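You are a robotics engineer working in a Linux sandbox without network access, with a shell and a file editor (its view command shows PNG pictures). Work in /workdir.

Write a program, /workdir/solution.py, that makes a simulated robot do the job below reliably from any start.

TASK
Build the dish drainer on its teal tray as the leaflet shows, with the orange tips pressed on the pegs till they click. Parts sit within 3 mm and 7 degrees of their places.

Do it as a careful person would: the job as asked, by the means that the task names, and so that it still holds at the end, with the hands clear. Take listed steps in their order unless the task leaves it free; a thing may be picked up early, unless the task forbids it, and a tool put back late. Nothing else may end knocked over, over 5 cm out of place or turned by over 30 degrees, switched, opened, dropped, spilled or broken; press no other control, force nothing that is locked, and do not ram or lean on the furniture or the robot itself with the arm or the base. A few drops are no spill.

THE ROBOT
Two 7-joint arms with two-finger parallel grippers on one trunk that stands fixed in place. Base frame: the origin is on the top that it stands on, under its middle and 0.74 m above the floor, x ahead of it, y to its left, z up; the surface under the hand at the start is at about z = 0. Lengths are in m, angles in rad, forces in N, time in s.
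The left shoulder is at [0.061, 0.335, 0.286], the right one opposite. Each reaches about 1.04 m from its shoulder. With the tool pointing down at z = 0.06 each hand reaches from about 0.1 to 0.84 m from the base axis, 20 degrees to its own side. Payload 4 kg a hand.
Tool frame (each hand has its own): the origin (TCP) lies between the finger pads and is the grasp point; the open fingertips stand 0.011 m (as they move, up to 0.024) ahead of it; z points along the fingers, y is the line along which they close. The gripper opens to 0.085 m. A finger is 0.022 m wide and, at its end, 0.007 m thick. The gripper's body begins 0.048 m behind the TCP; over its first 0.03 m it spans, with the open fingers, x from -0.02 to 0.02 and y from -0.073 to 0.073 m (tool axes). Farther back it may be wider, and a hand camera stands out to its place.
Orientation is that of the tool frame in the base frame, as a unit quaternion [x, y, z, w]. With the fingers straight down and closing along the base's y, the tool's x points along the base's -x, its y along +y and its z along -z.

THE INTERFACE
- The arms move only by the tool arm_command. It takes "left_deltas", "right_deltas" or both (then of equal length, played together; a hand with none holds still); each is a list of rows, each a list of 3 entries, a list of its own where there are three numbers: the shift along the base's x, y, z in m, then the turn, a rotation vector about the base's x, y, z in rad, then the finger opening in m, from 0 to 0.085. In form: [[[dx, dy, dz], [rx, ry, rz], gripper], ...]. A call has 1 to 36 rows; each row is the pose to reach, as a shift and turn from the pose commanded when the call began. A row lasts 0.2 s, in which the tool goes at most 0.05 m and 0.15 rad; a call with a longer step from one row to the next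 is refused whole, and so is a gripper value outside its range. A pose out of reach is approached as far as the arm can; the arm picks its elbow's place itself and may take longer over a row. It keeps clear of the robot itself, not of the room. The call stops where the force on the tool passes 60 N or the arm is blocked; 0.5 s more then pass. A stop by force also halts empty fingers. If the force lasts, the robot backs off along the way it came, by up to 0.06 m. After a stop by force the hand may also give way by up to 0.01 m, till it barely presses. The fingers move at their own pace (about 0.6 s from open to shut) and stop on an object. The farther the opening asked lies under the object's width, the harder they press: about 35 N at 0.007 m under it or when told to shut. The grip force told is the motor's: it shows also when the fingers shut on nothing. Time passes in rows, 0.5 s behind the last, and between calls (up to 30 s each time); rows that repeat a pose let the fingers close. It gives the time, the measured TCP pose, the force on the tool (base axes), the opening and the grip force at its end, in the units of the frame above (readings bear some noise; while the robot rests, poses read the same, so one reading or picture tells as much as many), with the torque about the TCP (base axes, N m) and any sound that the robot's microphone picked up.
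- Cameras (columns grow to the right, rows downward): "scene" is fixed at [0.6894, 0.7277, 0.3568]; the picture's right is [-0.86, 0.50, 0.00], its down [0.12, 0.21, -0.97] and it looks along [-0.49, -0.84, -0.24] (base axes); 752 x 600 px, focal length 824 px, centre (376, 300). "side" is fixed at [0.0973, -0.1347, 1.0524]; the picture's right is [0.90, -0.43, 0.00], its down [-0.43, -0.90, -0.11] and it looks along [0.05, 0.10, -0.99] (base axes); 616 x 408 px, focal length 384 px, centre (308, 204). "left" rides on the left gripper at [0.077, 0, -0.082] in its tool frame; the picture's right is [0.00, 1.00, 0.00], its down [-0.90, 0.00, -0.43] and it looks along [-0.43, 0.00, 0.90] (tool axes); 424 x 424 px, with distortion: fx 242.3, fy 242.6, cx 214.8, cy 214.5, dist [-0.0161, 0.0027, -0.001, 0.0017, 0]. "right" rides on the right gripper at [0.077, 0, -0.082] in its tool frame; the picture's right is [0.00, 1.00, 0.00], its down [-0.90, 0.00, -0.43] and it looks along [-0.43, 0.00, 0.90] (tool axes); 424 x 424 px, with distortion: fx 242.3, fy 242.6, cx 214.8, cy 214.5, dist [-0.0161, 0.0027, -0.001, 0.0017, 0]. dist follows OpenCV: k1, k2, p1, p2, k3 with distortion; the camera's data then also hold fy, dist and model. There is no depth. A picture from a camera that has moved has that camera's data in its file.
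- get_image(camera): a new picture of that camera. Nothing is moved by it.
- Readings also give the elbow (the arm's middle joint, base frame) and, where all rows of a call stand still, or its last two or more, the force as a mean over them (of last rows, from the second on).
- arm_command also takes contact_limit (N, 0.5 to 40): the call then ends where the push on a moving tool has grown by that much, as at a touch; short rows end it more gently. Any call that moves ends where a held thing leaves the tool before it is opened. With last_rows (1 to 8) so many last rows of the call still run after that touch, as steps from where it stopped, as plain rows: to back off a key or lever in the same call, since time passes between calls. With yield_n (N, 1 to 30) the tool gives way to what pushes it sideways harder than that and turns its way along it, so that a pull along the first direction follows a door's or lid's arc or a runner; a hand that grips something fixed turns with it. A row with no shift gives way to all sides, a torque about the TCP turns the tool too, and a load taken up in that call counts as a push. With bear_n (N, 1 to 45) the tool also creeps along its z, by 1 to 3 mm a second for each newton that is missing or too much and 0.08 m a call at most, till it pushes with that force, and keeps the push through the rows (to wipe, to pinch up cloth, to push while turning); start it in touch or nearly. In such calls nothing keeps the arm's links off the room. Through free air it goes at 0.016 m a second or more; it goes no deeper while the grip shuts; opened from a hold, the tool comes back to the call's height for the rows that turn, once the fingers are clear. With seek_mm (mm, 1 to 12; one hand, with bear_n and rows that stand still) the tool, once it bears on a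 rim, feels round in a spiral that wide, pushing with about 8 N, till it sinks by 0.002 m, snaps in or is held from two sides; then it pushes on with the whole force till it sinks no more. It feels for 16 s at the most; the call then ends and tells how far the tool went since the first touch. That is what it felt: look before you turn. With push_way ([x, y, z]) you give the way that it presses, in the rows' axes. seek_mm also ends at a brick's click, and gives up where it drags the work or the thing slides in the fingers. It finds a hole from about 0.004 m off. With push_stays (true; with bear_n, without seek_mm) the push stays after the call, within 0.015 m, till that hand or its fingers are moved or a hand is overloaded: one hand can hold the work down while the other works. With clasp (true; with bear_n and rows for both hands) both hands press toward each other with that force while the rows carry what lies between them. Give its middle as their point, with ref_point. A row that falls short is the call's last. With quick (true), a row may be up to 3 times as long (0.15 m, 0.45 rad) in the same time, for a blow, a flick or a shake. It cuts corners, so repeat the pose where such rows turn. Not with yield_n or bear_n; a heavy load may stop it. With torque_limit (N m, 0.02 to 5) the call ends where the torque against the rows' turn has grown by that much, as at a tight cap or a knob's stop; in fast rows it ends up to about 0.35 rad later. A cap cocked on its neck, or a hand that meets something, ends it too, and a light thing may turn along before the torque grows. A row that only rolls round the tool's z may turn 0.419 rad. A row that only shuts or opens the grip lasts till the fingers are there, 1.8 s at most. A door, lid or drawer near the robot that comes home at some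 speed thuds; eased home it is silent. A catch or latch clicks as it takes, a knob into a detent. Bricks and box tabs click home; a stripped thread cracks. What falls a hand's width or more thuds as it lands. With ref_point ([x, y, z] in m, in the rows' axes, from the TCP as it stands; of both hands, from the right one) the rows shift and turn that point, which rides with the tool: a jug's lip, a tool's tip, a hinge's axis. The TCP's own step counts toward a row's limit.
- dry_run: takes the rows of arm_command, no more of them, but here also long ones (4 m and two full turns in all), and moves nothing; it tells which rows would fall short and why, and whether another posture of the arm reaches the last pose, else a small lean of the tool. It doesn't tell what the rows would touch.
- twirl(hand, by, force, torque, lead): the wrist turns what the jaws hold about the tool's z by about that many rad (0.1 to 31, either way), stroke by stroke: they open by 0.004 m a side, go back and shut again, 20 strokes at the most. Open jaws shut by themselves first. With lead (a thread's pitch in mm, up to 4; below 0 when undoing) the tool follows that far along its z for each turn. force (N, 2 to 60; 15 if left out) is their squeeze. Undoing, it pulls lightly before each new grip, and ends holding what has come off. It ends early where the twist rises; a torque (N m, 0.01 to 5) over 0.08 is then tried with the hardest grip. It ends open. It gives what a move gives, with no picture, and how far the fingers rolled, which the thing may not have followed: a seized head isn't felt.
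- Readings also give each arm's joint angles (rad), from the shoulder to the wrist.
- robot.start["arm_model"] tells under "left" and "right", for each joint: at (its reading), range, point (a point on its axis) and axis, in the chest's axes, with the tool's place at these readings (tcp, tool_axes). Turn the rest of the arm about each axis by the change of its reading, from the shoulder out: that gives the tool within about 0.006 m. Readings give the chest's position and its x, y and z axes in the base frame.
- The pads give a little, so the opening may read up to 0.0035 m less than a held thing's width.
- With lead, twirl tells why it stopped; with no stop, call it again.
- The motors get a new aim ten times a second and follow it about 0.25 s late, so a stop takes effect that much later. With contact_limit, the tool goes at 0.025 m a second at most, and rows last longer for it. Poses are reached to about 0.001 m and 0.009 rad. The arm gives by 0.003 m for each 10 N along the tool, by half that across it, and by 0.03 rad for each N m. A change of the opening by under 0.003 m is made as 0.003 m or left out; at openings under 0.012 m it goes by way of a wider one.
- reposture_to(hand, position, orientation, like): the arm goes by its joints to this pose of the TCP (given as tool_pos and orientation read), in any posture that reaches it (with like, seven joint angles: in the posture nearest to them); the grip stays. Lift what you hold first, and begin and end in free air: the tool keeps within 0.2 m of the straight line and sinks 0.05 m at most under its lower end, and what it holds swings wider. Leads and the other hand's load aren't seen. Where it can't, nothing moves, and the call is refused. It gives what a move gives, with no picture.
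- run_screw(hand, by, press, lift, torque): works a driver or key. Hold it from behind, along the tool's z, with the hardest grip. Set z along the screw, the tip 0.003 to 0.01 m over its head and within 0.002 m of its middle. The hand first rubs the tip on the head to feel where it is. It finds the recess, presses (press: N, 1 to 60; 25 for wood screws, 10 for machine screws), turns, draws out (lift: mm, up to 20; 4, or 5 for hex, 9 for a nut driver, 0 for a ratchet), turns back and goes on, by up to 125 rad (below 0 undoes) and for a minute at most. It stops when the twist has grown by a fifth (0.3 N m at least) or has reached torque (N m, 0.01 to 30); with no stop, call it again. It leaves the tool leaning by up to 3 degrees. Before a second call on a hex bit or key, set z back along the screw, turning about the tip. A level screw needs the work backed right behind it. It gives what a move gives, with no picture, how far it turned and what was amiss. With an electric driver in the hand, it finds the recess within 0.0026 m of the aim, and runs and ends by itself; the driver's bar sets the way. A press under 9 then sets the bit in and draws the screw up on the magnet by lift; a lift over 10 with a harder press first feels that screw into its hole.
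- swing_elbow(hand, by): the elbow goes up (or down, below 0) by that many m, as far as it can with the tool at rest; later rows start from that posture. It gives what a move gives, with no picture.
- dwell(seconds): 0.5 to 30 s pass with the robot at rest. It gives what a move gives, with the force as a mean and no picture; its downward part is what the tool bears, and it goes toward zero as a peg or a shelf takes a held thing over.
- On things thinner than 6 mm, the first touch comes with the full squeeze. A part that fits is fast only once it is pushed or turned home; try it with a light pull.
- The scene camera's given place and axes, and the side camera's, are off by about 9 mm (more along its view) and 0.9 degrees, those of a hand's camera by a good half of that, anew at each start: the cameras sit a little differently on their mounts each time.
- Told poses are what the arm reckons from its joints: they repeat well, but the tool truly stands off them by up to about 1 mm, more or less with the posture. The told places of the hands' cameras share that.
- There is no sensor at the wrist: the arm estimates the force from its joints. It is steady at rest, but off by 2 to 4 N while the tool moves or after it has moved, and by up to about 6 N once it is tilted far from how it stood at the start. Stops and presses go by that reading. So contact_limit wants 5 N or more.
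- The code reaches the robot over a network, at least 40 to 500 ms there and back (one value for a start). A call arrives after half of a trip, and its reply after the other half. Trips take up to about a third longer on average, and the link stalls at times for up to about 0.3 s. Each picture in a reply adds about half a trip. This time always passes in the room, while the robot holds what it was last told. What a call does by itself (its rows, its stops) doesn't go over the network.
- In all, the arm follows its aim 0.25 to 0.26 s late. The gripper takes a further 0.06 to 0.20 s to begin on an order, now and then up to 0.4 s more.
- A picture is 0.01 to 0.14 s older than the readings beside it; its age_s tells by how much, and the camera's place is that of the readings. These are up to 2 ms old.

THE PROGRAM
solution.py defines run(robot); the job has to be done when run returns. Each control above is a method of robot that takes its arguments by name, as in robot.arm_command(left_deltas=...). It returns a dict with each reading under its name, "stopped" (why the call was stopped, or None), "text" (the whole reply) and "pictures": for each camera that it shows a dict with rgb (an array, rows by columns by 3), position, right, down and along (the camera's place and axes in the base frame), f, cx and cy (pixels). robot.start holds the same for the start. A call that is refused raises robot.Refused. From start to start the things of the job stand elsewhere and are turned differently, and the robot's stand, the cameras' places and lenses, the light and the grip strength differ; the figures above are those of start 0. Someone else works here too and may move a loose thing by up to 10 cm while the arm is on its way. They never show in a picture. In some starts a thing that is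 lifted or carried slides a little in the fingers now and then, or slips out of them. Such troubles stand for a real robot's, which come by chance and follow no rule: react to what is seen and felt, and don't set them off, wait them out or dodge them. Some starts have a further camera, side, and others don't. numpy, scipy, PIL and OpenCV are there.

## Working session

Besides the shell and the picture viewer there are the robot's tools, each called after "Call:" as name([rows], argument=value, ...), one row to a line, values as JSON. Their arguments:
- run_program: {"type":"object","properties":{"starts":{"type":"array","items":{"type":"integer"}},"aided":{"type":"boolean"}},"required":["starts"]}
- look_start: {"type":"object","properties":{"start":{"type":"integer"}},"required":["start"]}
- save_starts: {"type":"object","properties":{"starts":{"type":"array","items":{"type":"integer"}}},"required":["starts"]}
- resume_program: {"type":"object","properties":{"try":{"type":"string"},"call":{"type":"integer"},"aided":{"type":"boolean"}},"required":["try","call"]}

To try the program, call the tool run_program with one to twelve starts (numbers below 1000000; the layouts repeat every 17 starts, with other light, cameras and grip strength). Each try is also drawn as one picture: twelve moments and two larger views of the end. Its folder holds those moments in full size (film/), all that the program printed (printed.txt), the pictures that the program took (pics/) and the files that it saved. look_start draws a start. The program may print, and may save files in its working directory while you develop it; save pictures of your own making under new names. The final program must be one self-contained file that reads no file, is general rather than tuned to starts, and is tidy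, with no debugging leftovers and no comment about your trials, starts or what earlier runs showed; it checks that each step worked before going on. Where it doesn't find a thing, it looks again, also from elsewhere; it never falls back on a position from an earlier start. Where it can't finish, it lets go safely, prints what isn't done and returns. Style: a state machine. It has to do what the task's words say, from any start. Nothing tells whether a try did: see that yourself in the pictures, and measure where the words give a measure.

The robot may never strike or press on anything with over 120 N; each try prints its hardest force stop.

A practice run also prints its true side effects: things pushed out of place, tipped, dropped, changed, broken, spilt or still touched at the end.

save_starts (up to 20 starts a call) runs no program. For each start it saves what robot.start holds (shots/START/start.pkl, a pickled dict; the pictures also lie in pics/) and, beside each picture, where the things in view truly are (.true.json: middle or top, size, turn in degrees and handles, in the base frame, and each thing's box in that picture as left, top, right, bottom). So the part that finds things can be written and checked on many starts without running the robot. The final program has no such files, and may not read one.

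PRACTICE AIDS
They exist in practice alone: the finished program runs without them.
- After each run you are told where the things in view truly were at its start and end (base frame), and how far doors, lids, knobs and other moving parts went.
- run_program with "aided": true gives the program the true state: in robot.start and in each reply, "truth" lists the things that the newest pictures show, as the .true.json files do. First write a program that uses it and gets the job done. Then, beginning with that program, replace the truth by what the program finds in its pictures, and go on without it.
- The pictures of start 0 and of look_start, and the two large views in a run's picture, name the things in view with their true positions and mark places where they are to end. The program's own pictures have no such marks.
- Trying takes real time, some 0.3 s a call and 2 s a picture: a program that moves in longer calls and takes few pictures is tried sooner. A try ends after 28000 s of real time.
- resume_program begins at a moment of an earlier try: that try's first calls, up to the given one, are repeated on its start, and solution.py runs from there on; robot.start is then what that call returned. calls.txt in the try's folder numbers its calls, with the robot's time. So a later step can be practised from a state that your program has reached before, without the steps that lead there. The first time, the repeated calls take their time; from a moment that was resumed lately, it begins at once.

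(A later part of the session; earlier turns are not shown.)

```bash
cd /workdir; cat src/e_plan.py; cat mk.sh build.sh; cat rec.py log.py; cat fv.py replay.py rp.py
```

```text
# ---------------------------------------------------------------- things, and what the leaflet asks for

@dataclass(frozen=True)
class Grip:
    """A way to pinch a part (mm, degrees): the point, the yaws of the jaws and the width there."""
    point: tuple
    yaws: tuple
    width: float
    bites: tuple  # how far the fingertips may reach past the point, best first
    cost: float = 0.0


@dataclass(frozen=True)
class Kind:
    """How a shape is looked for and handled (mm, degrees)."""
    mark: tuple  # the middle of a patch that shows from above
    colour: int
    patch: float  # how wide that patch is
    doubt: float  # how far from the mark it may seem to lie
    sure: float  # from this quality on, a fit that was searched for counts
    turns: int  # in so many equal turns about its z the shape looks the same
    falls: tuple = ()  # how else it may come to lie, as (axis, degrees)
    grips: tuple = ()


ALL_ROUND = tuple(range(0, 360, 15))
KINDS = {
    TRAY: Kind((0, 0, 18), TEAL, 200, 36, 0.25, 1),
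    HOOP_STAND: Kind((0, 0, 94), GREY, 20, 70, 0.36, 2),
    PEG_STAND: Kind((0, 66, 92), YELLOW, 25, 15, 0.33, 1),
    HOOP: Kind((0, 0, 84.5), GREY, 20, 18, 0.4, 2, (("y", 90),), (
        Grip((0, 0, 84.5), (90, 270), 13, (12, 8)),
        Grip((0, 40, 58), (0, 180), 8, (6, 0, -4, -7), 3), Grip((0, -40, 58), (0, 180), 8, (6, 0, -4, -7), 3))),
    CUP: Kind((0, 0, 70), GREY, 70, 24, 0.48, 2, (("y", 90), ("x", 90), ("x", 180)), (
        Grip((0, 0, 62), (90, 270), 54, (12,)), Grip((0, 0, 62), (0, 180), 68, (12,), 0.3))),
    DIVIDER: Kind((0, 0, 60), YELLOW, 40, 24, 0.45, 2, (("x", 90),), (
        Grip((0, 0, 86), (0, 180), 12, (7,)), Grip((0, 0, 86), (90, 270), 28, (3, -1, -4), 3))),
    PEG: Kind((0, 0, 52), WOOD, 20, 24, 0.4, 24, (("y", 90),), (
        Grip((0, 0, 82), ALL_ROUND, 12, (12, 6, 0, -4)),)),
    TIP: Kind((0, 0, 9), ORANGE, 19, 6, 0.4, 24, (("y", 90), ("y", 180)), (
        Grip((0, 0, 8), ALL_ROUND, 19, (5.5, 4, 2.5, 1, -0.5, -2)),)),
}


@dataclass(eq=False)
class Body:
    """A thing on the table. On a host it has a seat there, and moves along with it."""
    shape: Shape
    pose: np.ndarray
    host: "Body" = None
    seat: np.ndarray = None


@dataclass(eq=False)
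class Slot:
    """Where a part belongs: its seat on the part in another slot, and how deep it goes in."""
    name: str
    shape: Shape
    base: "Slot" = None
    seat: np.ndarray = None
    depth: float = 0.0
    part: Body = None
    setbacks: int = 0


def leaflet_slots():
    """The leaflet's steps in their order, the tray first."""
    tray = Slot("tray", TRAY)
    hoops = [Slot(f"hoop {i + 1}", HOOP, tray, shift(x * MM, 0, 14 * MM), 16 * MM) for i, x in enumerate(HOOP_SOCKETS)]
    cup = Slot("cutlery cup", CUP, tray, shift(RECESS[0] * MM, RECESS[1] * MM, 14 * MM), 12 * MM)
    divider = Slot("divider", DIVIDER, cup, shift(z=4 * MM), 74 * MM)
    pegs = [Slot(f"peg {i + 1}", PEG, tray, shift(x * MM, y * MM, 14 * MM), 20 * MM) for i, (x, y) in enumerate(PEG_SOCKETS)]
    tips = [Slot(f"tip {i + 1}", TIP, peg, shift(z=94.5 * MM), 10.5 * MM) for i, peg in enumerate(pegs)]
    return [tray, *hoops, cup, divider, *pegs, *tips]


def fixed_solids():
    """The robot's own camera post and the feet of its arms."""
    robot = Shape("robot", DARK)
    robot.rod((0, 0, 0), (0, 0, 90), 48)
    robot.block((-80, -28, 70), (72, 28, 125))
    robot.rod((0, 0, 100), (-150, 0, 800), 25)
    for side in (-1, 1):
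        robot.rod((60, side * 330, 0), (60, side * 330, 350), 55)
    return robot.solids


ROBOT_SOLIDS = fixed_solids()


# ---------------------------------------------------------------- planning

CRUISE = 0.14  # what travels stays over this height, above every part
TAKING_PLAY, LEAVING_PLAY = 14 * MM, 9 * MM  # the jaws open this much wider than a part
LEANS = np.radians([0, 8, 16, 23, 30, 37, 45, 53, 60, -10, -20, -30, -40, -50, -60])


@functools.lru_cache(maxsize=None)
def hand_skin(opening_mm):
    return (hand_solids(opening_mm) + CAMERA_SOLIDS).skin(7 * MM)


def clearance(points, poses, obstacles):
    """The least distance from the obstacles of points that ride through the poses."""
    least = 1.0
    for pose in poses:
        world = moved(pose, points)
        low = world[world[:, 2] < 0.13]
        near = obstacles.near(pose[:3, 3], 0.3)
        tall = near.poses[:, 2, 3] + near.halves.max(1) > 0.125
        least = min(least, Solids(near.poses[tall], near.halves[tall], near.rounds[tall]).distance(world).min(),
                    near.near(pose[:3, 3], 0.16).distance(low).min(initial=1.0))
    return least


def lifted(pose, points, level=CRUISE):
    """The pose raised till the points that ride on it are all over a level."""
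    return shift(z=max(0.0, level - moved(pose, points)[:, 2].min())) @ pose


def route(hand, start, goal, points, obstacles, lowest=CRUISE):
    """Row poses up, across and down that keep the riding points clear, or None."""
    for level in np.arange(lowest, 0.45, 0.04):
        up, over = lifted(start, points, level), lifted(goal, points, level)
        across = sweep(hand, up, over)
        enough = min(0.025, clearance(points, [up, over], obstacles)) - MM
        if clearance(points, across, obstacles) > enough and moved(np.array(across), points)[..., 2].min() > lowest - 0.008:
            return straight(start, up) + [up] + across + [over] + straight(over, goal)
    return None


def reach_cost(hand, tools):
    """How awkward the tool poses are for an arm; infinite where it can't take them."""
    room = joint_room(hand, tools)
    beyond = np.maximum(tools[..., 1, 3] * (-1 if hand == "left" else 1) - 0.1, 0)
    return np.where(room < 0, np.inf, 6 * np.maximum(0.14 - room, 0) + 10 * beyond)


def room_cost(tool, opening, width, obstacles):
    """How tight it is for the hand to come straight down to a pose and work its jaws there."""
    wide, shut = hand_skin(round(opening / MM)), hand_skin(round(width / MM))
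    if moved(tool, shut)[:, 2].min() < 2 * MM:
        return np.inf
    gap_left = clearance(wide, shift(z=np.array([0, 0.015, 0.04, 0.09])) @ tool, obstacles)
    return np.inf if gap_left < 1.5 * MM else 2.5 * max(1 - gap_left / 0.012, 0) ** 2 + max(1 - gap_left / 0.03, 0) / 3


@dataclass
class Plan:
    """One part's way: the tool's pose on the part, and the turn that the part gets in its seat."""
    hand: str
    part: Body
    grasp: np.ndarray
    spin: np.ndarray
    width: float
    cost: float

    def resembles(self, other):
        return self.hand == other.hand and self.part is other.part and gap(self.grasp, other.grasp)[1] < 0.45


def grasps_of(shape):
    """Every tool pose on a shape, with its width and its cost."""
    for grip in KINDS[shape].grips:
        yaw, lean, bite = grid(np.radians(grip.yaws), LEANS, np.array(grip.bites) * MM)
        poses = (shift(*np.multiply(grip.point, MM)) @ turn("z", yaw) @ turn("y", -lean) @ TOOL_DOWN
                 @ shift(z=bite - fingertip(grip.width * MM)))
        costs = grip.cost + np.abs(lean) * np.where(lean < 0, 6, 1.6) + (bite.max() - bite) * 80
        yield from zip(poses, np.full(len(poses), grip.width * MM), costs)


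def plans_for(part, seat, obstacles, hand_costs, held=None):
    """Ways to bring a part to a seat, best first. With `held` (grasp, width) it is in the hand already."""
    grasps, widths, costs = map(np.array, zip(*([(*held, 0.0)] if held else grasps_of(part.shape))))
    spins = turn("z", np.linspace(0, 2 * math.pi, KINDS[part.shape].turns, endpoint=False))
    picks, puts = part.pose @ grasps, (seat @ spins)[None] @ grasps[:, None]
    options = []
    for hand, hand_cost in hand_costs.items():
        taking = 0 if held else reach_cost(hand, picks) + reach_cost(hand, shift(z=0.12) @ picks) / 2
        taking += 0 if held else np.where(np.abs(picks[:, 2, 1]) > 0.35, np.inf, 3 * np.abs(picks[:, 2, 1]))
        travel = np.abs(posture_for(hand, puts) - posture_for(hand, picks)[:, None]).sum(-1)
        total = ((hand_cost + costs + taking)[:, None] + 0.06 * travel
                 + reach_cost(hand, puts) + reach_cost(hand, shift(z=0.12) @ puts) / 2)
        options += [(total[g, s], hand, g, s) for g, s in zip(*np.nonzero(np.isfinite(total)))]
    known = {}

    def room(tool, width, play):
        key = (np.round(tool, 4) + 0.0).tobytes()
        if key not in known:
            known[key] = room_cost(tool, width + play, width, obstacles)
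        return known[key]

    waiting = []
    for cost, hand, g, s in sorted(options, key=lambda option: option[0]):
        while waiting and waiting[0].cost <= cost:
            yield waiting.pop(0)
        cost += 0 if held else room(picks[g], widths[g], TAKING_PLAY)
        cost += room(puts[g, s], widths[g], LEAVING_PLAY) if np.isfinite(cost) else 0
        if np.isfinite(cost):
            waiting.append(Plan(hand, part, grasps[g], spins[s], widths[g], cost))
            waiting.sort(key=lambda plan: plan.cost)
    yield from waiting


def looking_at(target, distance, yaw, slant):
    """Tool poses whose camera sees a point from a distance, `slant` off the vertical, above the fingers."""
    camera = (shift(*target) @ turn("z", yaw) @ turn("y", -slant) @ shift(z=distance) @ turn("y", -0.15)
              @ TOOL_DOWN @ turn("z", 90 * DEG))
    return camera @ inverse(CAMERA_ON_TOOL)


def viewpoints(hand, start, points, obstacles, target, distance, slants, count, lowest=CRUISE):
    """Up to `count` clear tool poses that see a point from different sides, in a short order."""
    yaw, slant = grid(np.radians(ALL_ROUND), np.radians(slants))
    tools = looking_at(target, distance, yaw, slant)
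    travel = np.abs(posture_for(hand, tools) - posture_for(hand, start)).sum(-1)
    costs = reach_cost(hand, tools) + 0.1 * travel
    costs[moved(tools, points)[..., 2].min(-1) < lowest] = np.inf
    chosen = []
    while len(chosen) < count and np.isfinite(costs.min()):
        best = np.argmin(costs)
        costs[best] = np.inf
        if clearance(points, tools[best][None], obstacles) > 0.03:
            chosen.append(tools[best])
            costs += 3 * np.exp(4 * (np.cos(yaw - yaw[best]) - 1)) + 0.2 * (slant == slant[best])
    chosen.sort(key=lambda tool: posture_for(hand, tool)[-1])
    rolls = [abs(posture_for(hand, tool)[-1] - posture_for(hand, start)[-1]) for tool in chosen]
    return chosen if not chosen or rolls[0] <= rolls[-1] else chosen[::-1]


def parking(hand):
    side = 1 if hand == "left" else -1
    return shift(0.24, side * 0.56, 0.35) @ turn("z", -side * 100 * DEG) @ TOOL_DOWN
cd /workdir; cat src/*.py > core.py; cat core.py rec.py log.py > solution.py; python -m pyflakes core.py 2>/dev/null; python -c "import solution"
cd /workdir; cat src/*.py > core.py


# ---- dev recorder
import pickle as _pk, time as _tm, traceback as _tb
class Recorder:
    def __init__(s, robot):
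        s._r = robot; s.Refused = robot.Refused; s.start = robot.start; s._f = open('calls.pkl', 'wb'); s.n = 0; s.clock = 0
        s._dump('start', {}, robot.start)
    def _dump(s, name, kw, o):
        if isinstance(o, dict):
            s.clock = o.get('clock', s.clock); s.truth = o.get('truth')
            o = dict(o); o['pictures'] = {k: dict(p, rgb=cv2.imencode('.png', np.asarray(p['rgb'], np.uint8))[1].tobytes()) for k, p in (o.get('pictures') or {}).items()}
        _pk.dump((name, kw, o), s._f); s._f.flush(); s.n += 1
    def __getattr__(s, name):
        f = getattr(s._r, name)
        def call(**kw):
            try: o = f(**kw)
            except s.Refused as e:
                s._dump(name, kw, 'REFUSED ' + str(e)); raise
            s._dump(name, kw, o); return o
        return call


# ---- dev logging
_LOG = []
def _log(*a):
    with open('log.txt', 'a') as f: print(*a, file=f)
_SH = {'drainer tray': TRAY, 'plate hoop': HOOP, 'cup peg': PEG, 'cutlery cup': CUP, 'cup divider': DIVIDER, 'peg tip': TIP, 'hoop block': HOOP_STAND, 'peg block': PEG_STAND}
_R = [None]; _last = [None]
_fit = fit
def fit(shape, pose, views, others, spread, pivot=None):
    _last[0] = _fit(shape, pose, views, others, spread, pivot)
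    if _in[0]:
        so = lambda s: (s.poses, s.halves, s.rounds)
        with open('fits.pkl', 'ab') as f: _pk.dump(dict(n=_R[0].n, name=shape.name, solids=so(shape.solids), edges=shape.edges.astype(np.float32), pose=pose, views=[(v.n, v.mount.error) for v in views], others=so(others), spread=spread, pivot=pivot, result=_last[0].pose, q=_last[0].quality), f)
    return _last[0]
_in = [False]
_look = Rig.look
def look(self, hand):
    v = _look(self, hand); v.n = _R[0].n; return v
Rig.look = look
def _mid(shape):
    p = shape.solids.skin(0.01); return (p.min(0) + p.max(0)) / 2
def _vs_truth(body):
    c = [t for t in (getattr(_R[0], 'truth', None) or []) if _SH.get(t['name']) is body.shape]
    if not c: return ''
    m = moved(body.pose, _mid(body.shape)[None])[0]; t = min(c, key=lambda t: np.linalg.norm(m - t['centre']))
    return f" err {((m - t['centre']) * 1000).round(1)} ttilt {t['tilt']}"
def _tilt(p): return round(math.degrees(math.acos(min(p[2, 2], 1))), 1)
_confirm = Table.confirm
def confirm(self, body, views, spread=None, pivot=None):
    before = body.pose; _in[0] = True; ok = _confirm(self, body, views, spread, pivot); _in[0] = False; f = _last[0]; d = difference(f.pose, before)
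    _log(f"     #{_R[0].n} {body.shape.name} {'ok' if ok else 'NO'} q{f.quality:.2f} s{f.shown:.0f} d{(d[:3] * 1000).round(1)} r{math.degrees(np.linalg.norm(d[3:])):.1f} tilt {_tilt(f.pose)}" + _vs_truth(body))
    return ok
Table.confirm = confirm
_search = search
def search(shape, *a, **k):
    F = _search(shape, *a, **k)
    _log('     search', shape.name, ' | '.join(f'q{f.quality:.2f} s{f.shown:.0f} {(f.pose[:3, 3] * 1000).round()} t{_tilt(f.pose):.0f}' for f in F[:5])); return F
search.__name__ = 'search'
_play = Rig.play
def play(self, hand, poses, **o):
    ok = _play(self, hand, poses, **o); r = self.reading
    if not ok or r.get('heard') or 'bear_n' in o:
        d = difference(self.tool(hand), poses[-1])
        _log(f"     #{_R[0].n} play {o} off {(d[:3] * 1000).round(1)} F{r[hand + '_force']} w{r[hand + '_width'] * 1000:.1f} {(r['stopped'] or 'SHORT ' + str(r[hand + '_joint angles']))[:75] if not ok else ''} {r.get('heard') or ''}")
    return ok
Rig.play = play
def _wrap(name):
    f = getattr(Job, name)
    def g(self):
        t = _tm.process_time()
        try: s = f(self)
        except Exception as e:
            _log(f'  {name} RAISED {e!r} line', _tb.extract_tb(e.__traceback__)[1].line); _LOG.append(f'{self.slot.name}:{name}!')
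            if name == 'insert': _log('     left', round(self.height_left() * 1000, 1))
            raise
        x = ''
        if name == 'choose' and s is State.APPROACH:
            p = self.plan; x = f'==== {self.slot.name} {p.hand} lean {math.degrees(math.asin(-p.grasp[2, 0])):.0f} cost {p.cost:.1f} at {(p.part.pose[:3, 3] * 1000).round()} tilt {_tilt(p.part.pose)}'
        if name in ('align', 'insert', 'check', 'carry') and s is not State.FIND and self.plan:
            o = inverse(self.seat()) @ self.plan.part.pose; x = f'misfit {(o[:3, 3] * 1000).round(1)} lean {_tilt(o)} w{self.rig.width(self.plan.hand) * 1000:.1f}'
        if name in ('insert', 'press'): x += f' left {self.height_left() * 1000:.1f}'
        if name == 'calibrate': x = str({h: (m.error * [1e3, 1e3, 1e3, 57, 57, 57, 100]).round(1) for h, m in self.rig.mounts.items()})
        if s is State.FIND: _LOG.append(f'{self.slot.name}:{name}>lost {self.lost.shape.name}')
        _log(f'  {name} -> {s.name} #{_R[0].n} t{_R[0].clock:.0f} cpu{_tm.process_time() - t:.1f} {x}'); return s
    setattr(Job, name, g)
for _s in State:
    if _s is not State.DONE: _wrap(_s.name.lower())
def run(robot):
    np.set_printoptions(suppress=True, linewidth=250)
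    _R[0] = Recorder(robot)
    try: Job(_R[0]).run()
    finally: print('; '.join(_LOG)[:600])
# fv.py RUN n[:name] ... : overlays of the fits made at these calls
from rp import *
NAME={s.name:s for s in KINDS}
def fits(run):
    f=open(f'runs/{run}/fits.pkl','rb'); L=[]
    while True:
        try: d=pickle.load(f)
        except Exception: return L
        s=Shape(d['name'],0); s.solids=Solids(*d['solids']); s.edges=d['edges'].astype(float); d['shape']=s; d['others']=Solids(*d['others']); L.append(d)
_C={}
def getviews(run,d):
    if run not in _C: _C.clear(); _C[run]=calls(run)
    L=_C[run]; V=[]
    for n,e in d['views']:
        name,kw,o=L[n-1]; h=kw['camera']; w=next(x[2][h+'_width'] for x in L[n-1::-1] if isinstance(x[2],dict) and h+'_width' in x[2])
        v=View(o['pictures'][h],Mount(e),w); v.all=o.get('truth'); V.append(v)
    return V
if __name__=='__main__':
    run=sys.argv[1]; F=fits(run); ims=[]
    for a in sys.argv[2:]:
        n=int(a.split(':')[0]); D=[d for d in F if d['n']==n][::-1]
        if ':' in a: D.sort(key=lambda d:not d['name'].startswith(a.split(':')[1]))
        v=getviews(run,D[0])[0]; seen=set(); items=[]
        for d in D:
            if d['name'] not in seen: items.append((d['shape'],d['result'],d['others'])); seen.add(d['name'])
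        ims.append(draw(v,items,k=4,crop=800))
    mont(ims,'v/m1.png',2 if len(ims)<5 else 3,1 if len(ims)<5 else 0.7)
# replay.py RUN LAST : runs solution.py on recorded replies up to call LAST, in /tmp/rp
import sys,os,shutil
from rp import calls
run,last=sys.argv[1],int(sys.argv[2]); L=calls(run)
class Stop(BaseException): pass
class Fake:
    class Refused(Exception): pass
    start=L[0][2]; i=1
    def __getattr__(s,name):
        def f(**kw):
            if s.i>=min(last,len(L)): raise Stop
            n,k,o=L[s.i]; s.i+=1
            if n!=name: print('DIVERGED at',s.i,n,name); raise Stop
            if isinstance(o,str): raise s.Refused(o)
            return o
        return f
import solution
shutil.rmtree('runs/rp',ignore_errors=True); os.makedirs('runs/rp'); os.chdir('runs/rp')
try: solution.run(Fake())
except Stop: pass
from tv import *
import sys
def calls(run):
    f=open(f'runs/{run}/calls.pkl','rb'); L=[]
    while True:
        try: n,kw,o=pickle.load(f)
        except Exception: return L
        if isinstance(o,dict):
            for p in o['pictures'].values(): p['rgb']=cv2.imdecode(np.frombuffer(p['rgb'],np.uint8),1)
        L.append((n,kw,o))
def views(run,M=None):
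    M=M or {h:Mount() for h in HANDS}; V=[]; w={h:0.085 for h in HANDS}
    for i,(n,kw,o) in enumerate(calls(run)):
        if not isinstance(o,dict): continue
        for h in HANDS: w[h]=o.get(h+'_width',w[h])
        if n=='get_image':
            h=kw['camera']; v=View(o['pictures'][h],M[h],w[h]); v.h=h; v.rgb=o['pictures'][h]['rgb']; v.i=i
            v.truth=[(SH[t['name']],foot(t),t) for t in o.get('truth') or [] if t['name'] in SH]; v.all=o.get('truth'); V.append(v)
    return V,M
```

```bash
cd /workdir; du -sh runs/*; head -150 runs/011_start6/log.txt | cut -c1-220
```

```text
26M	runs/002_start0
56M	runs/003_start0
5.7M	runs/004_start0
40M	runs/005_start6
39M	runs/006_start0
68M	runs/007_start0
66M	runs/007_start1
69M	runs/007_start10
66M	runs/007_start3
16M	runs/009_start1
16M	runs/009_start11
15M	runs/009_start12
17M	runs/009_start13
17M	runs/009_start14
17M	runs/009_start15
16M	runs/009_start2
15M	runs/009_start4
17M	runs/009_start5
16M	runs/009_start7
17M	runs/009_start8
16M	runs/009_start9
75M	runs/010_start0
67M	runs/010_start3
28M	runs/011_start0
28M	runs/011_start3
29M	runs/011_start4
1.4G	runs/011_start6
11M	runs/rp
  start -> SURVEY #5 t22 cpu0.0 
     search tray q0.55 s858 [296.  92.   5.] t1 | q0.55 s857 [296.  92.   5.] t1 | q0.53 s854 [294.  92.   3.] t0 | q0.25 s814 [293.  91.  -0.] t1
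     search leaflet q0.79 s21 [ 631. -642.    0.] t0 | q0.78 s21 [ 632. -641.    0.] t0 | q0.78 s21 [ 631. -643.    0.] t0 | q0.76 s103 [617. -20.   4.] t0 | q0.75 s103 [617. -20.   3.] t0
  survey -> CALIBRATE #19 t46 cpu5.6 
  calibrate -> CALIBRATE #29 t71 cpu1.0 {'left': array([0., 0., 0., 0., 0., 0., 0.]), 'right': array([-2. , -0.5,  1.1, -0.1, -0. , -0. , -0.2])}
  calibrate -> TAKE_STOCK #42 t106 cpu1.1 {'left': array([-0.8,  2.3, -0.5,  0.5, -0.2,  0.1, -0.6]), 'right': array([-2. , -0.5,  1.1, -0.1, -0. , -0. , -0.2])}
     search hoop stand q0.66 s1323 [292. 378.  -0.] t0 | q0.66 s1322 [293. 378.  -1.] t0 | q0.66 s1322 [293. 378.  -1.] t0 | q0.36 s1439 [290. 375.  -0.] t0
     search peg stand q0.53 s815 [ 331. -206.    0.] t0 | q0.53 s815 [ 331. -206.    0.] t0 | q0.53 s815 [ 331. -206.   -0.] t0 | q0.25 s705 [ 460. -197.   -1.] t0
     search cup q0.70 s260 [ 177. -289.   -0.] t0 | q0.68 s261 [ 177. -289.   -0.] t0 | q0.40 s251 [ 176. -285.    1.] t1 | q0.37 s260 [ 175. -290.   -0.] t0
     search tip q0.65 s174 [ 293. -136.    0.] t0 | q0.59 s115 [ 475. -159.   -0.] t0 | q0.57 s123 [478. -83.  -0.] t0 | q0.25 s102 [ 283. -482.   -1.] t0 | q0.23 s83 [ 256. -377.    1.] t0
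  take_stock -> CHOOSE #42 t106 cpu15.4 
  choose -> APPROACH #42 t106 cpu0.1 ==== hoop 1 left lean 16 cost 1.1 at [285. 318.   7.] tilt 0.3
     #45 hoop stand ok q0.74 s607 d[ 0.4 -1.   0.6] r0.3 tilt 0.1 err [ 0.8 -0.2  0.1] ttilt 0
     #45 hoop ok q0.83 s104 d[ 0.2 -0.1 -0.1] r0.2 tilt 0.2 err [0.9 0.2 0.5] ttilt 0
  approach -> GRASP #45 t130 cpu0.5 
  grasp -> CARRY #49 t138 cpu0.0 
     #51 tray ok q0.83 s360 d[-0.1 -1.1 -0.5] r0.1 tilt 0.1 err [ 1.2 -0.4 -1.3] ttilt 0
     #51 hoop ok q0.78 s129 d[-0.4  0.  -0.4] r0.6 tilt 0.6 err [-0.1  0.2  0.1] ttilt 1
  carry -> ALIGN #51 t141 cpu0.3 misfit [  0.6  -0.3 126.3] lean 0.6 w12.9
     #53 tray ok q0.79 s316 d[-0.5 -0.4  0.3] r0.0 tilt 0.1 err [ 0.6 -0.8 -1. ] ttilt 0
     #53 hoop ok q0.80 s129 d[ 0.2 -0.5  0.4] r0.4 tilt 0.3 err [ 0.5 -0.5  0.3] ttilt 0
     #55 tray ok q0.78 s299 d[-0.4 -0.4 -0. ] r0.1 tilt 0.1 err [ 0.2 -1.2 -1.1] ttilt 0
     #55 hoop ok q0.80 s129 d[-0.2 -0.2  0. ] r0.1 tilt 0.3 err [ 0.4 -0.5 -0.1] ttilt 0
  align -> INSERT #55 t148 cpu0.6 misfit [ 0.7  0.1 19.6] lean 0.2 w12.9
     #56 play {'contact_limit': 7} off [-0.  -0.3  2.1] F[0.3, 0.7, -0.3] w12.9 stopped in row 9 (left hand): the force on the tool changed by as much as w 
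     #57 tray ok q0.77 s277 d[0.1 0.4 0.2] r0.0 tilt 0.1 err [ 0.3 -0.8 -0.9] ttilt 0
     #57 hoop ok q0.77 s112 d[ 0.3  0.4 -0. ] r0.1 tilt 0.3 err [0.  0.2 0.3] ttilt 0
  insert -> RELEASE #57 t152 cpu0.3 misfit [ 0.1 -0.3 -0.1] lean 0.3 w12.9 left -0.1
  release -> CHECK #59 t155 cpu0.0 
     #60 tray ok q0.77 s341 d[ 0.4 -0.1 -0.5] r0.1 tilt 0.1 err [ 0.8 -0.9 -1.4] ttilt 0
     #60 hoop ok q0.84 s106 d[0.  0.1 0.3] r0.2 tilt 0.2 err [1.2 0.4 0. ] ttilt 0
  check -> CHOOSE #60 t155 cpu0.3 misfit [ 0.1 -0.1  0.3] lean 0.2 w22.4
  choose -> APPROACH #60 t155 cpu0.3 ==== hoop 2 left lean 0 cost 1.8 at [301. 436.   8.] tilt 0.1
     #62 hoop stand ok q0.79 s424 d[-1.1 -0.2  0.2] r0.1 tilt 0.1 err [-0.3 -0.3  0.3] ttilt 0
     #62 hoop ok q0.81 s93 d[-0.   0.5  0.5] r0.4 tilt 0.4 err [-0.3  0.3  1.2] ttilt 0
  approach -> GRASP #62 t159 cpu0.4 
  grasp -> CARRY #66 t166 cpu0.0 
     #69 tray ok q0.77 s398 d[0.1 1.3 0.6] r0.1 tilt 0.1 err [ 0.9  0.4 -0.8] ttilt 0
     #69 hoop ok q0.72 s120 d[ 1.6  0.8 -0.9] r0.2 tilt 0.2 err [0.7 1.3 0.3] ttilt 0
  carry -> ALIGN #69 t173 cpu0.4 misfit [  0.5   1.3 124.9] lean 0.3 w12.9
     #71 tray ok q0.72 s331 d[ 0.3  0.  -0.3] r0.3 tilt 0.3 err [ 1.1  0.4 -1.1] ttilt 0
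     #71 hoop ok q0.74 s120 d[-0.1  0.1 -0. ] r0.2 tilt 0.2 err [0.9 0.7 0.1] ttilt 0
     #73 tray ok q0.71 s294 d[ 0.4  0.  -0.1] r0.1 tilt 0.3 err [ 1.6  0.4 -1.2] ttilt 0
     #73 hoop ok q0.73 s120 d[0.2 0.4 0.2] r0.1 tilt 0.2 err [0.7 1.2 0.4] ttilt 0
     #75 tray ok q0.71 s302 d[-0.5 -0.1  0.1] r0.1 tilt 0.3 err [ 1.1  0.2 -1.1] ttilt 0
     #75 hoop ok q0.74 s119 d[-0.3 -0.5 -0. ] r0.1 tilt 0.2 err [0.8 1.1 0.3] ttilt 0
  align -> INSERT #75 t182 cpu1.0 misfit [-0.   0.6 20. ] lean 0.1 w12.9
     #76 play {'contact_limit': 7} off [ 0.2 -0.2  2.6] F[-0.2, -0.1, -0.3] w12.9 stopped in row 10 (left hand): the force on the tool changed by as much as  
     #77 tray ok q0.71 s273 d[ 0.4  0.  -0.1] r0.0 tilt 0.3 err [ 1.6  0.3 -1.2] ttilt 0
     #77 hoop ok q0.72 s105 d[ 0.5  0.5 -0.4] r0.2 tilt 0.2 err [0.8 0.8 0.4] ttilt 0
  insert -> RELEASE #77 t185 cpu0.3 misfit [-0.1 -0.1  0.2] lean 0.2 w12.9 left 0.7
  release -> CHECK #79 t189 cpu0.0 
     #80 tray ok q0.67 s352 d[-0.4  0.   0. ] r0.2 tilt 0.2 err [ 1.2  0.4 -1.2] ttilt 0
     #80 hoop ok q0.81 s94 d[-0.   0.   0.1] r0.3 tilt 0.1 err [0.6 1.1 0.1] ttilt 0
  check -> CHOOSE #80 t189 cpu0.3 misfit [-0.1 -0.   0.1] lean 0.2 w22.4
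  choose -> APPROACH #80 t189 cpu0.3 ==== hoop 3 left lean 8 cost 1.9 at [294. 396.   8.] tilt 0.1
     #83 hoop stand ok q0.73 s313 d[ 0.2 -0.3 -0.4] r0.2 tilt 0.1 err [-0.  -0.7 -0.2] ttilt 0
     #83 hoop ok q0.80 s98 d[ 0.1 -0.  -0. ] r0.1 tilt 0.1 err [0.8 0.2 0.3] ttilt 0
  approach -> GRASP #83 t196 cpu0.4 
  grasp -> CARRY #87 t204 cpu0.0 
     #89 tray ok q0.68 s318 d[ 0.  -0.5 -0.1] r0.2 tilt 0.1 err [ 1.3 -0.1 -1.4] ttilt 0
     #89 hoop ok q0.79 s125 d[-0.6  0.1  0.5] r0.8 tilt 1.2 err [0.4 0.3 0.3] ttilt 1
  carry -> ALIGN #89 t207 cpu0.4 misfit [  2.1  -0.3 126.3] lean 1.2 w12.9
     #91 tray ok q0.65 s353 d[-0.5 -0.3  0.4] r0.1 tilt 0.1 err [ 0.9 -0.4 -1. ] ttilt 0
     #91 hoop ok q0.79 s125 d[ 0.3  0.1 -0.3] r0.2 tilt 0.2 err [ 0.3 -0.4  0.5] ttilt 0
     #93 tray ok q0.64 s332 d[-0.2  0.1  0. ] r0.1 tilt 0.2 err [ 0.7 -0.3 -0.9] ttilt 0
     #93 hoop ok q0.78 s125 d[-0.1  0.1  0.1] r0.0 tilt 0.2 err [0.4 0.  0.2] ttilt 0
  align -> INSERT #93 t214 cpu0.7 misfit [-0.3 -0.3 19.8] lean 0.2 w12.9
     #94 play {'contact_limit': 7} off [-0.2 -0.2  2.1] F[0.4, 1.3, 0.5] w12.9 stopped in row 9 (left hand): the force on the tool changed by as much as w 
     #95 tray ok q0.65 s309 d[-0.1 -0.2 -0. ] r0.1 tilt 0.2 err [ 0.6 -0.6 -0.9] ttilt 0
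     #95 hoop ok q0.73 s108 d[-0.2 -0.2 -0.2] r0.4 tilt 0.4 err [ 0.2 -0.2  0.3] ttilt 0
  insert -> RELEASE #95 t217 cpu0.3 misfit [ 0.1 -0.3 -0.2] lean 0.3 w12.9 left -0.0
  release -> CHECK #97 t221 cpu0.0 
     #98 tray ok q0.63 s355 d[ 0.5  0.3 -0.3] r0.2 tilt 0.1 err [ 1.  -0.2 -1.3] ttilt 0
     #98 hoop ok q0.83 s99 d[ 0.1 -0.1  0.2] r0.4 tilt 0.2 err [0.4 0.1 0.3] ttilt 0
  check -> CHOOSE #98 t221 cpu0.3 misfit [-0.1 -0.   0.2] lean 0.1 w22.4
  choose -> APPROACH #98 t221 cpu0.1 ==== hoop 4 left lean 8 cost 1.6 at [289. 356.   8.] tilt 0.1
     #100 hoop stand ok q0.69 s214 d[-0.   0.4 -0. ] r0.1 tilt 0.1 err [-0.  -0.3 -0.2] ttilt 0
     #100 hoop ok q0.80 s98 d[0.1 0.1 0. ] r0.1 tilt 0.1 err [ 0.5 -0.   0.4] ttilt 0
  approach -> GRASP #100 t225 cpu0.3 
  grasp -> CARRY #104 t232 cpu0.0 
     #106 tray ok q0.59 s312 d[0.5 0.5 0.4] r0.0 tilt 0.1 err [ 1.5  0.3 -0.9] ttilt 0
     #106 hoop ok q0.78 s123 d[-0.  -1.2  0.1] r0.5 tilt 0.5 err [ 0.1 -0.1  0. ] ttilt 1
  carry -> ALIGN #106 t236 cpu0.3 misfit [ -1.3   1.4 126.6] lean 0.6 w12.9
     #108 tray ok q0.60 s331 d[-0.6 -0.3 -0.1] r0.2 tilt 0.2 err [ 0.9 -0.1 -1. ] ttilt 0
     #108 hoop ok q0.78 s124 d[ 0.3  0.2 -0.2] r0.2 tilt 0.2 err [ 0.1  0.1 -0.3] ttilt 0
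     #110 tray ok q0.60 s314 d[-0.2 -0.4  0.2] r0.1 tilt 0.2 err [ 0.6 -0.5 -0.7] ttilt 0
     #110 hoop ok q0.78 s124 d[-0.3 -0.5  0. ] r0.1 tilt 0.3 err [-0.   0.1  0.3] ttilt 0
     #112 tray ok q0.59 s316 d[ 0.1  0.2 -0. ] r0.0 tilt 0.2 err [ 0.7 -0.3 -0.8] ttilt 0
     #112 hoop ok q0.77 s124 d[ 0.1  0.2 -0. ] r0.1 tilt 0.3 err [ 0.  -0.2  0.3] ttilt 0
  align -> INSERT #112 t244 cpu1.0 misfit [ 0.3 -0.1 19.8] lean 0.1 w12.9
     #114 tray ok q0.56 s292 d[-0.2 -0.2 -0.1] r0.1 tilt 0.1 err [ 0.6 -0.5 -0.9] ttilt 0
     #114 hoop ok q0.74 s108 d[0.2 0.2 0.3] r0.3 tilt 0.5 err [0.1 0.2 0.4] ttilt 0
  insert -> RELEASE #114 t247 cpu0.3 misfit [-0.1 -0.2 -0. ] lean 0.4 w12.9 left -0.3
  release -> CHECK #116 t251 cpu0.0 
     #117 tray ok q0.56 s342 d[0.5 0.5 0. ] r0.1 tilt 0.1 err [ 1.   0.1 -0.9] ttilt 0
     #117 hoop ok q0.82 s100 d[0.  0.  0.1] r0.1 tilt 0.2 err [1.3 0.  0.6] ttilt 0
  check -> CHOOSE #117 t251 cpu0.3 misfit [ 0.  -0.   0.1] lean 0.0 w22.4
  choose -> APPROACH #117 t251 cpu0.0 ==== cutlery cup right lean 30 cost 1.8 at [ 177. -289.   -0.] tilt 0.2
     #121 cup ok q0.77 s136 d[0.8 0.5 0.9] r0.8 tilt 0.3 err [1.2 0.5 0.7] ttilt 0
  approach -> GRASP #121 t262 cpu0.1 
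  grasp -> FIND #126 t273 cpu0.0 
     search cup q0.88 s199 [ 183. -244.   79.] t180 | q0.85 s357 [ 183. -244.    0.] t0 | q0.85 s357 [ 183. -244.    0.] t0 | q0.58 s204 [ 216. -237.   36.] t90
  find -> CHOOSE #133 t285 cpu2.6 
  choose -> CHOOSE #133 t285 cpu0.0 
  choose -> APPROACH #133 t285 cpu0.7 ==== peg 1 right lean 0 cost 0.3 at [ 351. -206.    8.] tilt 0.3
     #135 peg stand ok q0.63 s318 d[-0.4  0.6  1. ] r0.3 tilt 0.2 err [0.6 0.5 1.1] ttilt 0
     #135 peg ok q0.58 s65 d[-0.1 -0.1 -0.3] r0.2 tilt 0.3 err [ 0.3  0.5 -0.2] ttilt 0
  approach -> GRASP #135 t293 cpu0.3 
  grasp -> CARRY #139 t300 cpu0.0 
     #141 tray ok q0.65 s222 d[0.  0.7 0.2] r0.3 tilt 0.0 err [ 1.   0.8 -0.7] ttilt 0
     #141 peg ok q0.49 s104 d[-0.1  1.3  0.8] r0.4 tilt 1.0 err [0.2 1.3 0.9] ttilt 1
  carry -> ALIGN #141 t304 cpu0.3 misfit [ -0.4  -0.2 126.8] lean 1.0 w12.0
     #143 tray ok q0.71 s204 d[-0.9  0.   0. ] r0.1 tilt 0.1 err [ 0.2  0.8 -0.7] ttilt 0
     #143 peg ok q0.50 s104 d[ 0.1 -0.4  0.3] r0.2 tilt 0.4 err [-0.2  0.6  0.9] ttilt 0
     #145 tray ok q0.69 s201 d[-0.2  0.   0.1] r0.1 tilt 0.0 err [-0.   0.9 -0.6] ttilt 0
     #145 peg ok q0.52 s103 d[-0.2 -0.   0.3] r0.2 tilt 0.3 err [0.3 0.6 1.6] ttilt 1
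  align -> INSERT #145 t311 cpu0.5 misfit [ 0.2  0.5 24.4] lean 0.4 w12.0
     #146 play {'contact_limit': 7} off [ 0.6 -0.   4. ] F[-2.9, 0.2, 0.6] w12.0 stopped in row 11 (right hand): the force on the tool changed by as much as 
     #147 tray ok q0.67 s185 d[-0.2  0.2  0.2] r0.0 tilt 0.0 err [-0.3  1.  -0.4] ttilt 0
     #147 peg ok q0.39 s86 d[-0.5  0.3 -1.6] r0.9 tilt 0.7 err [-1.2  2.  -0.4] ttilt 0
  insert -> RELEASE #147 t314 cpu0.3 misfit [-0.5 -0.   0.2] lean 0.7 w12.0 left 1.8
  release -> CHECK #149 t318 cpu0.0 
     #150 tray ok q0.62 s214 d[ 0.5 -0.1 -0.3] r0.1 tilt 0.1 err [ 0.3  0.9 -0.8] ttilt 0
     #150 peg ok q0.73 s66 d[0.1 0.  0.1] r0.7 tilt 0.6 err [-0.1  1.2 -0.9] ttilt 0
  check -> CHOOSE #150 t318 cpu0.3 misfit [-0.1  0.   0.1] lean 0.7 w20.7
  choose -> APPROACH #150 t318 cpu0.4 ==== peg 2 right lean 0 cost 0.2 at [ 307. -206.    9.] tilt 0.2
     #152 peg stand ok q0.69 s259 d[0.2 0.1 0.6] r0.1 tilt 0.2 err [0.7 0.7 1.7] ttilt 0
     #152 peg ok q0.60 s65 d[-0.1 -0.4 -0.5] r0.5 tilt 0.6 err [0.3 0.7 0.1] ttilt 0
  approach -> GRASP #152 t322 cpu0.2 
  grasp -> CARRY #156 t330 cpu0.0 
     #158 tray ok q0.53 s274 d[ 0.7  0.1 -0.6] r0.1 tilt 0.1 err [ 0.9  1.  -1.4] ttilt 0
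     #158 peg ok q0.68 s104 d[ 0.2 -0.5 -0.5] r0.3 tilt 0.1 err [-0.6 -0.   0.2] ttilt 0
  carry -> ALIGN #158 t333 cpu0.3 misfit [  0.2  -0.7 125.9] lean 0.2 w12.0
     #160 tray ok q0.60 s222 d[-1.  -0.4  0.2] r0.1 tilt 0.1 err [-0.   0.5 -1.2] ttilt 0
     #160 peg ok q0.68 s104 d[-0.6  0.3 -0.3] r0.1 tilt 0.5 err [-0.4 -0.5 -0. ] ttilt 0
     #162 tray ok q0.59 s213 d[-0.1  0.1 -0.1] r0.1 tilt 0.1 err [-0.2  0.6 -1.3] ttilt 0
     #162 peg ok q0.68 s104 d[ 0.1 -0.  -0.3] r0.1 tilt 0.1 err [-0.7 -0.2 -0.1] ttilt 0
  align -> INSERT #162 t340 cpu0.5 misfit [ 0.5  0.2 23.6] lean 0.1 w12.0
     #163 play {'contact_limit': 7} off [-0.4 -0.1  3.1] F[-0.3, -0.8, -0.9] w12.0 stopped in row 10 (right hand): the force on the tool changed by as much as 
     #164 tray ok q0.61 s189 d[-0.  -0.2  0.5] r0.0 tilt 0.1 err [-0.2  0.5 -0.8] ttilt 0
     #164 peg ok q0.66 s85 d[ 0.2 -0.1 -0.4] r0.3 tilt 0.4 err [-0.4 -0.  -1. ] ttilt 1
  insert -> RELEASE #164 t343 cpu0.2 misfit [0.1 0.1 0.2] lean 0.4 w12.0 left 0.6
  release -> CHECK #166 t347 cpu0.0 
     #167 tray ok q0.52 s241 d[ 0.3  0.2 -0.7] r0.1 tilt 0.0 err [ 0.1  0.7 -1.4] ttilt 0
     #167 peg ok q0.66 s67 d[-0.1 -0.   0.1] r1.0 tilt 1.0 err [-0.5 -0.4 -1.6] ttilt 0
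  check -> CHOOSE #167 t347 cpu0.2 misfit [-0.  -0.1  0.1] lean 1.0 w20.7
  choose -> APPROACH #167 t347 cpu0.1 ==== peg 3 right lean 8 cost 0.4 at [ 263. -205.    9.] tilt 0.2
     #169 peg stand ok q0.65 s227 d[ 0.1 -0.4 -0.3] r0.1 tilt 0.2 err [0.9 0.3 1.4] ttilt 0
     #169 peg ok q0.60 s73 d[-0.1  0.2 -0.3] r0.4 tilt 0.5 err [ 0.5  0.1 -0.1] ttilt 0
```

```bash
cd /workdir; for s in 0 3 4; do echo == $s; grep -n "tray\|choose" runs/011_start$s/log.txt | cut -c1-150; done
```

```text
== 0
2:     search tray q0.35 s809 [324.  12.   0.] t0 | q0.35 s809 [324.  12.  -0.] t0 | q0.20 s822 [324.  17.   1.] t0 | q0.18 s838 [327. -10.   1.] t0
12:  choose -> APPROACH #44 t103 cpu0.2 ==== hoop 1 left lean 8 cost 0.9 at [258. 202.   7.] tilt 0.5
17:     #53 tray ok q0.75 s344 d[ 0.2 -0.8 -0.4] r0.1 tilt 0.1 err [-1.7 -1.4 -1.2] ttilt 0
20:     #55 tray ok q0.72 s334 d[-0.7 -0.   0.3] r0.2 tilt 0.2 err [-2.3 -1.4 -0.9] ttilt 0
22:     #57 tray ok q0.73 s304 d[ 0.2 -0.4 -0.1] r0.1 tilt 0.1 err [-2.1 -1.8 -1. ] ttilt 0
24:     #59 tray ok q0.74 s302 d[-0.  0. -0.] r0.0 tilt 0.1 err [-2.2 -1.8 -1.1] ttilt 0
26:     #61 tray ok q0.72 s310 d[-0.2  0.3 -0.1] r0.1 tilt 0.1 err [-2.4 -1.5 -1.2] ttilt 0
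30:     #63 tray ok q0.72 s280 d[-0.2 -0.2  0. ] r0.1 tilt 0.1 err [-2.6 -1.7 -1.1] ttilt 0
34:     #66 tray ok q0.70 s349 d[0.4 0.1 0.1] r0.1 tilt 0.1 err [-2.1 -1.5 -1.1] ttilt 0
37:  choose -> APPROACH #66 t152 cpu0.3 ==== hoop 2 left lean 8 cost 2.3 at [249. 240.   7.] tilt 0.1
42:     #74 tray ok q0.70 s345 d[ 0.2  0.1 -0.4] r0.1 tilt 0.2 err [-1.9 -1.4 -1.4] ttilt 0
45:     #76 tray ok q0.66 s341 d[-0.5 -0.2  0. ] r0.2 tilt 0.2 err [-2.4 -1.6 -1.4] ttilt 0
47:     #78 tray ok q0.62 s317 d[-0.   0.1  0. ] r0.0 tilt 0.2 err [-2.5 -1.5 -1.4] ttilt 0
49:     #80 tray ok q0.63 s328 d[ 0.2 -0.2  0.1] r0.0 tilt 0.2 err [-2.3 -1.7 -1.2] ttilt 0
53:     #82 tray ok q0.62 s294 d[-0.3 -0.  -0.2] r0.1 tilt 0.2 err [-2.5 -1.7 -1.4] ttilt 0
57:     #85 tray ok q0.61 s351 d[ 0.3  0.3 -0. ] r0.1 tilt 0.2 err [-2.3 -1.4 -1.5] ttilt 0
60:  choose -> APPROACH #85 t180 cpu0.2 ==== hoop 3 left lean 16 cost 2.7 at [241. 279.   8.] tilt 0.1
65:     #93 tray ok q0.58 s334 d[ 0.2  0.1 -0.2] r0.1 tilt 0.2 err [-2.1 -1.3 -1.7] ttilt 0
68:     #95 tray ok q0.53 s345 d[-0.2 -0.1  0.6] r0.1 tilt 0.2 err [-2.3 -1.5 -1.1] ttilt 0
70:     #97 tray NO q0.52 s340 d[-0.  -0.1 -0.2] r0.1 tilt 0.3 err [-2.3 -1.5 -1.1] ttilt 0
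== 3
2:     search tray q0.40 s731 [317.  -6.  -5.] t0 | q0.40 s731 [317.  -6.  -5.] t0 | q0.22 s750 [316.   4.  -4.] t0 | q0.10 s792 [310.  -8.  -1.] t0
12:  choose -> APPROACH #44 t111 cpu0.1 ==== hoop 1 left lean 0 cost 0.4 at [390. 230.   8.] tilt 0.4
17:     #53 tray ok q0.78 s349 d[ 0.2 -0.4 -0. ] r0.1 tilt 0.1 err [ 0.1  0.8 -0.8] ttilt 0
20:     #55 tray ok q0.77 s328 d[-0.8 -0.4 -0.2] r0.1 tilt 0.1 err [-0.6  0.4 -1. ] ttilt 0
22:     #57 tray ok q0.77 s313 d[ 0.  -0.1  0.2] r0.1 tilt 0.1 err [-0.6  0.3 -0.8] ttilt 0
26:     #59 tray ok q0.75 s289 d[ 0.1 -0.1 -0.1] r0.1 tilt 0.1 err [-0.6  0.2 -0.9] ttilt 0
30:     #62 tray ok q0.74 s360 d[-0.1  0.3 -0.2] r0.1 tilt 0.1 err [-0.7  0.5 -1.1] ttilt 0
33:  choose -> APPROACH #62 t163 cpu0.3 ==== hoop 2 left lean 0 cost 1.2 at [370. 263.   8.] tilt 0.3
38:     #70 tray ok q0.70 s335 d[0.8 0.3 0.3] r0.1 tilt 0.1 err [ 0.1  0.8 -0.8] ttilt 0
41:     #72 tray ok q0.70 s333 d[-0.2 -0.3  0.2] r0.1 tilt 0.1 err [-0.1  0.6 -0.6] ttilt 0
43:     #74 tray ok q0.68 s310 d[-0.4 -0.2 -0.4] r0.1 tilt 0.1 err [-0.5  0.4 -0.9] ttilt 0
47:     #76 tray ok q0.66 s288 d[-0.2 -0.3  0.2] r0.1 tilt 0.2 err [-0.7  0.1 -0.7] ttilt 0
51:     #79 tray ok q0.65 s341 d[ 0.3  0.3 -0.4] r0.1 tilt 0.1 err [-0.4  0.4 -1.1] ttilt 0
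54:  choose -> APPROACH #79 t194 cpu0.2 ==== hoop 3 left lean 0 cost 1.3 at [350. 298.   9.] tilt 0.2
59:     #87 tray ok q0.62 s300 d[ 0.4  0.5 -0.1] r0.1 tilt 0.1 err [-0.1  0.9 -1.2] ttilt 0
62:     #89 tray ok q0.62 s353 d[-0.1 -0.4  0.4] r0.1 tilt 0.1 err [-0.2  0.5 -0.8] ttilt 0
64:     #91 tray ok q0.58 s341 d[-0.4 -0.1  0. ] r0.1 tilt 0.2 err [-0.6  0.4 -0.8] ttilt 0
67:     #93 tray ok q0.58 s308 d[-0.  -0.   0.2] r0.1 tilt 0.3 err [-0.6  0.4 -0.6] ttilt 0
71:     #96 tray ok q0.56 s370 d[ 0.1  0.2 -0.3] r0.2 tilt 0.1 err [-0.5  0.6 -0.9] ttilt 0
74:  choose -> APPROACH #96 t226 cpu0.1 ==== hoop 4 left lean 0 cost 1.3 at [329. 332.   8.] tilt 0.1
79:     #104 tray ok q0.53 s295 d[ 0.5  0.5 -0.1] r0.1 tilt 0.1 err [-0.1  1.1 -0.9] ttilt 0
82:     #106 tray ok q0.53 s342 d[-0.6 -0.4  0.4] r0.1 tilt 0.1 err [-0.6  0.7 -0.5] ttilt 0
84:     #108 tray NO q0.51 s323 d[-0.1 -0.  -0.1] r0.1 tilt 0.2 err [-0.6  0.7 -0.5] ttilt 0
== 4
2:     search tray q0.49 s795 [286. -27.   5.] t1 | q0.22 s734 [287. -25.   2.] t1 | q0.22 s736 [287. -25.   2.] t1 | q0.21 s748 [285. -35.   3.] t0
13:  choose -> APPROACH #60 t147 cpu0.2 ==== hoop 1 left lean 0 cost 1.5 at [366. 372.   7.] tilt 0.8
18:     #71 tray ok q0.75 s413 d[-1.   0.3  0.7] r0.3 tilt 0.3 err [-0.4 -0.1 -0.1] ttilt 0
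21:     #73 tray ok q0.75 s377 d[ 0.4 -0.1 -0.7] r0.2 tilt 0.3 err [ 0.  -0.1 -0.7] ttilt 0
23:     #75 tray ok q0.76 s310 d[-0.2  0.2 -0.1] r0.1 tilt 0.4 err [-0.2  0.1 -0.9] ttilt 0
26:     #77 tray ok q0.75 s314 d[-0.3 -0.3  0.2] r0.1 tilt 0.2 err [-0.5 -0.2 -0.7] ttilt 0
30:     #81 tray ok q0.70 s412 d[0.3 0.1 0. ] r0.1 tilt 0.4 err [-0.3 -0.1 -0.7] ttilt 0
33:  choose -> APPROACH #81 t186 cpu0.3 ==== hoop 2 left lean 0 cost 1.4 at [342. 340.   8.] tilt 0.2
38:     #91 tray ok q0.70 s403 d[ 0.4  0.2 -0. ] r0.3 tilt 0.3 err [ 0.2  0.2 -0.7] ttilt 0
41:     #93 tray ok q0.68 s385 d[-0.2 -0.1 -0.2] r0.2 tilt 0.2 err [ 0.   0.  -0.9] ttilt 0
43:     #95 tray ok q0.70 s363 d[-0.2  0.2 -0.1] r0.1 tilt 0.3 err [-0.2  0.2 -1. ] ttilt 0
46:     #97 tray ok q0.70 s322 d[ 0.1 -0.3  0.5] r0.0 tilt 0.3 err [-0.1 -0.1 -0.5] ttilt 0
50:     #101 tray ok q0.64 s407 d[ 0.1  0.2 -0. ] r0.1 tilt 0.3 err [ 0.   0.  -0.6] ttilt 0
53:  choose -> APPROACH #101 t220 cpu0.2 ==== hoop 3 left lean 0 cost 1.6 at [318. 308.   8.] tilt 0.1
58:     #110 tray ok q0.63 s372 d[ 0.2 -0.  -0.7] r0.1 tilt 0.4 err [ 0.2  0.1 -1.3] ttilt 0
61:     #112 tray ok q0.59 s408 d[ 0.4 -0.3  0.5] r0.3 tilt 0.3 err [ 0.7 -0.3 -0.8] ttilt 0
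63:     #114 tray ok q0.59 s366 d[-0.3 -0.2  0.4] r0.1 tilt 0.2 err [ 0.4 -0.5 -0.5] ttilt 0
66:     #116 tray ok q0.58 s315 d[ 0.1 -0.2 -0.2] r0.1 tilt 0.3 err [ 0.5 -0.7 -0.6] ttilt 0
70:     #120 tray ok q0.57 s413 d[-0.1  0.6 -0.5] r0.1 tilt 0.3 err [ 0.4 -0.1 -1.1] ttilt 0
73:  choose -> APPROACH #120 t252 cpu0.1 ==== hoop 4 left lean 8 cost 1.5 at [294. 275.   8.] tilt 0.1
78:     #128 tray NO q0.49 s316 d[-0.1  0.2 -0.7] r0.1 tilt 0.3 err [ 0.4 -0.1 -1.1] ttilt 0
```

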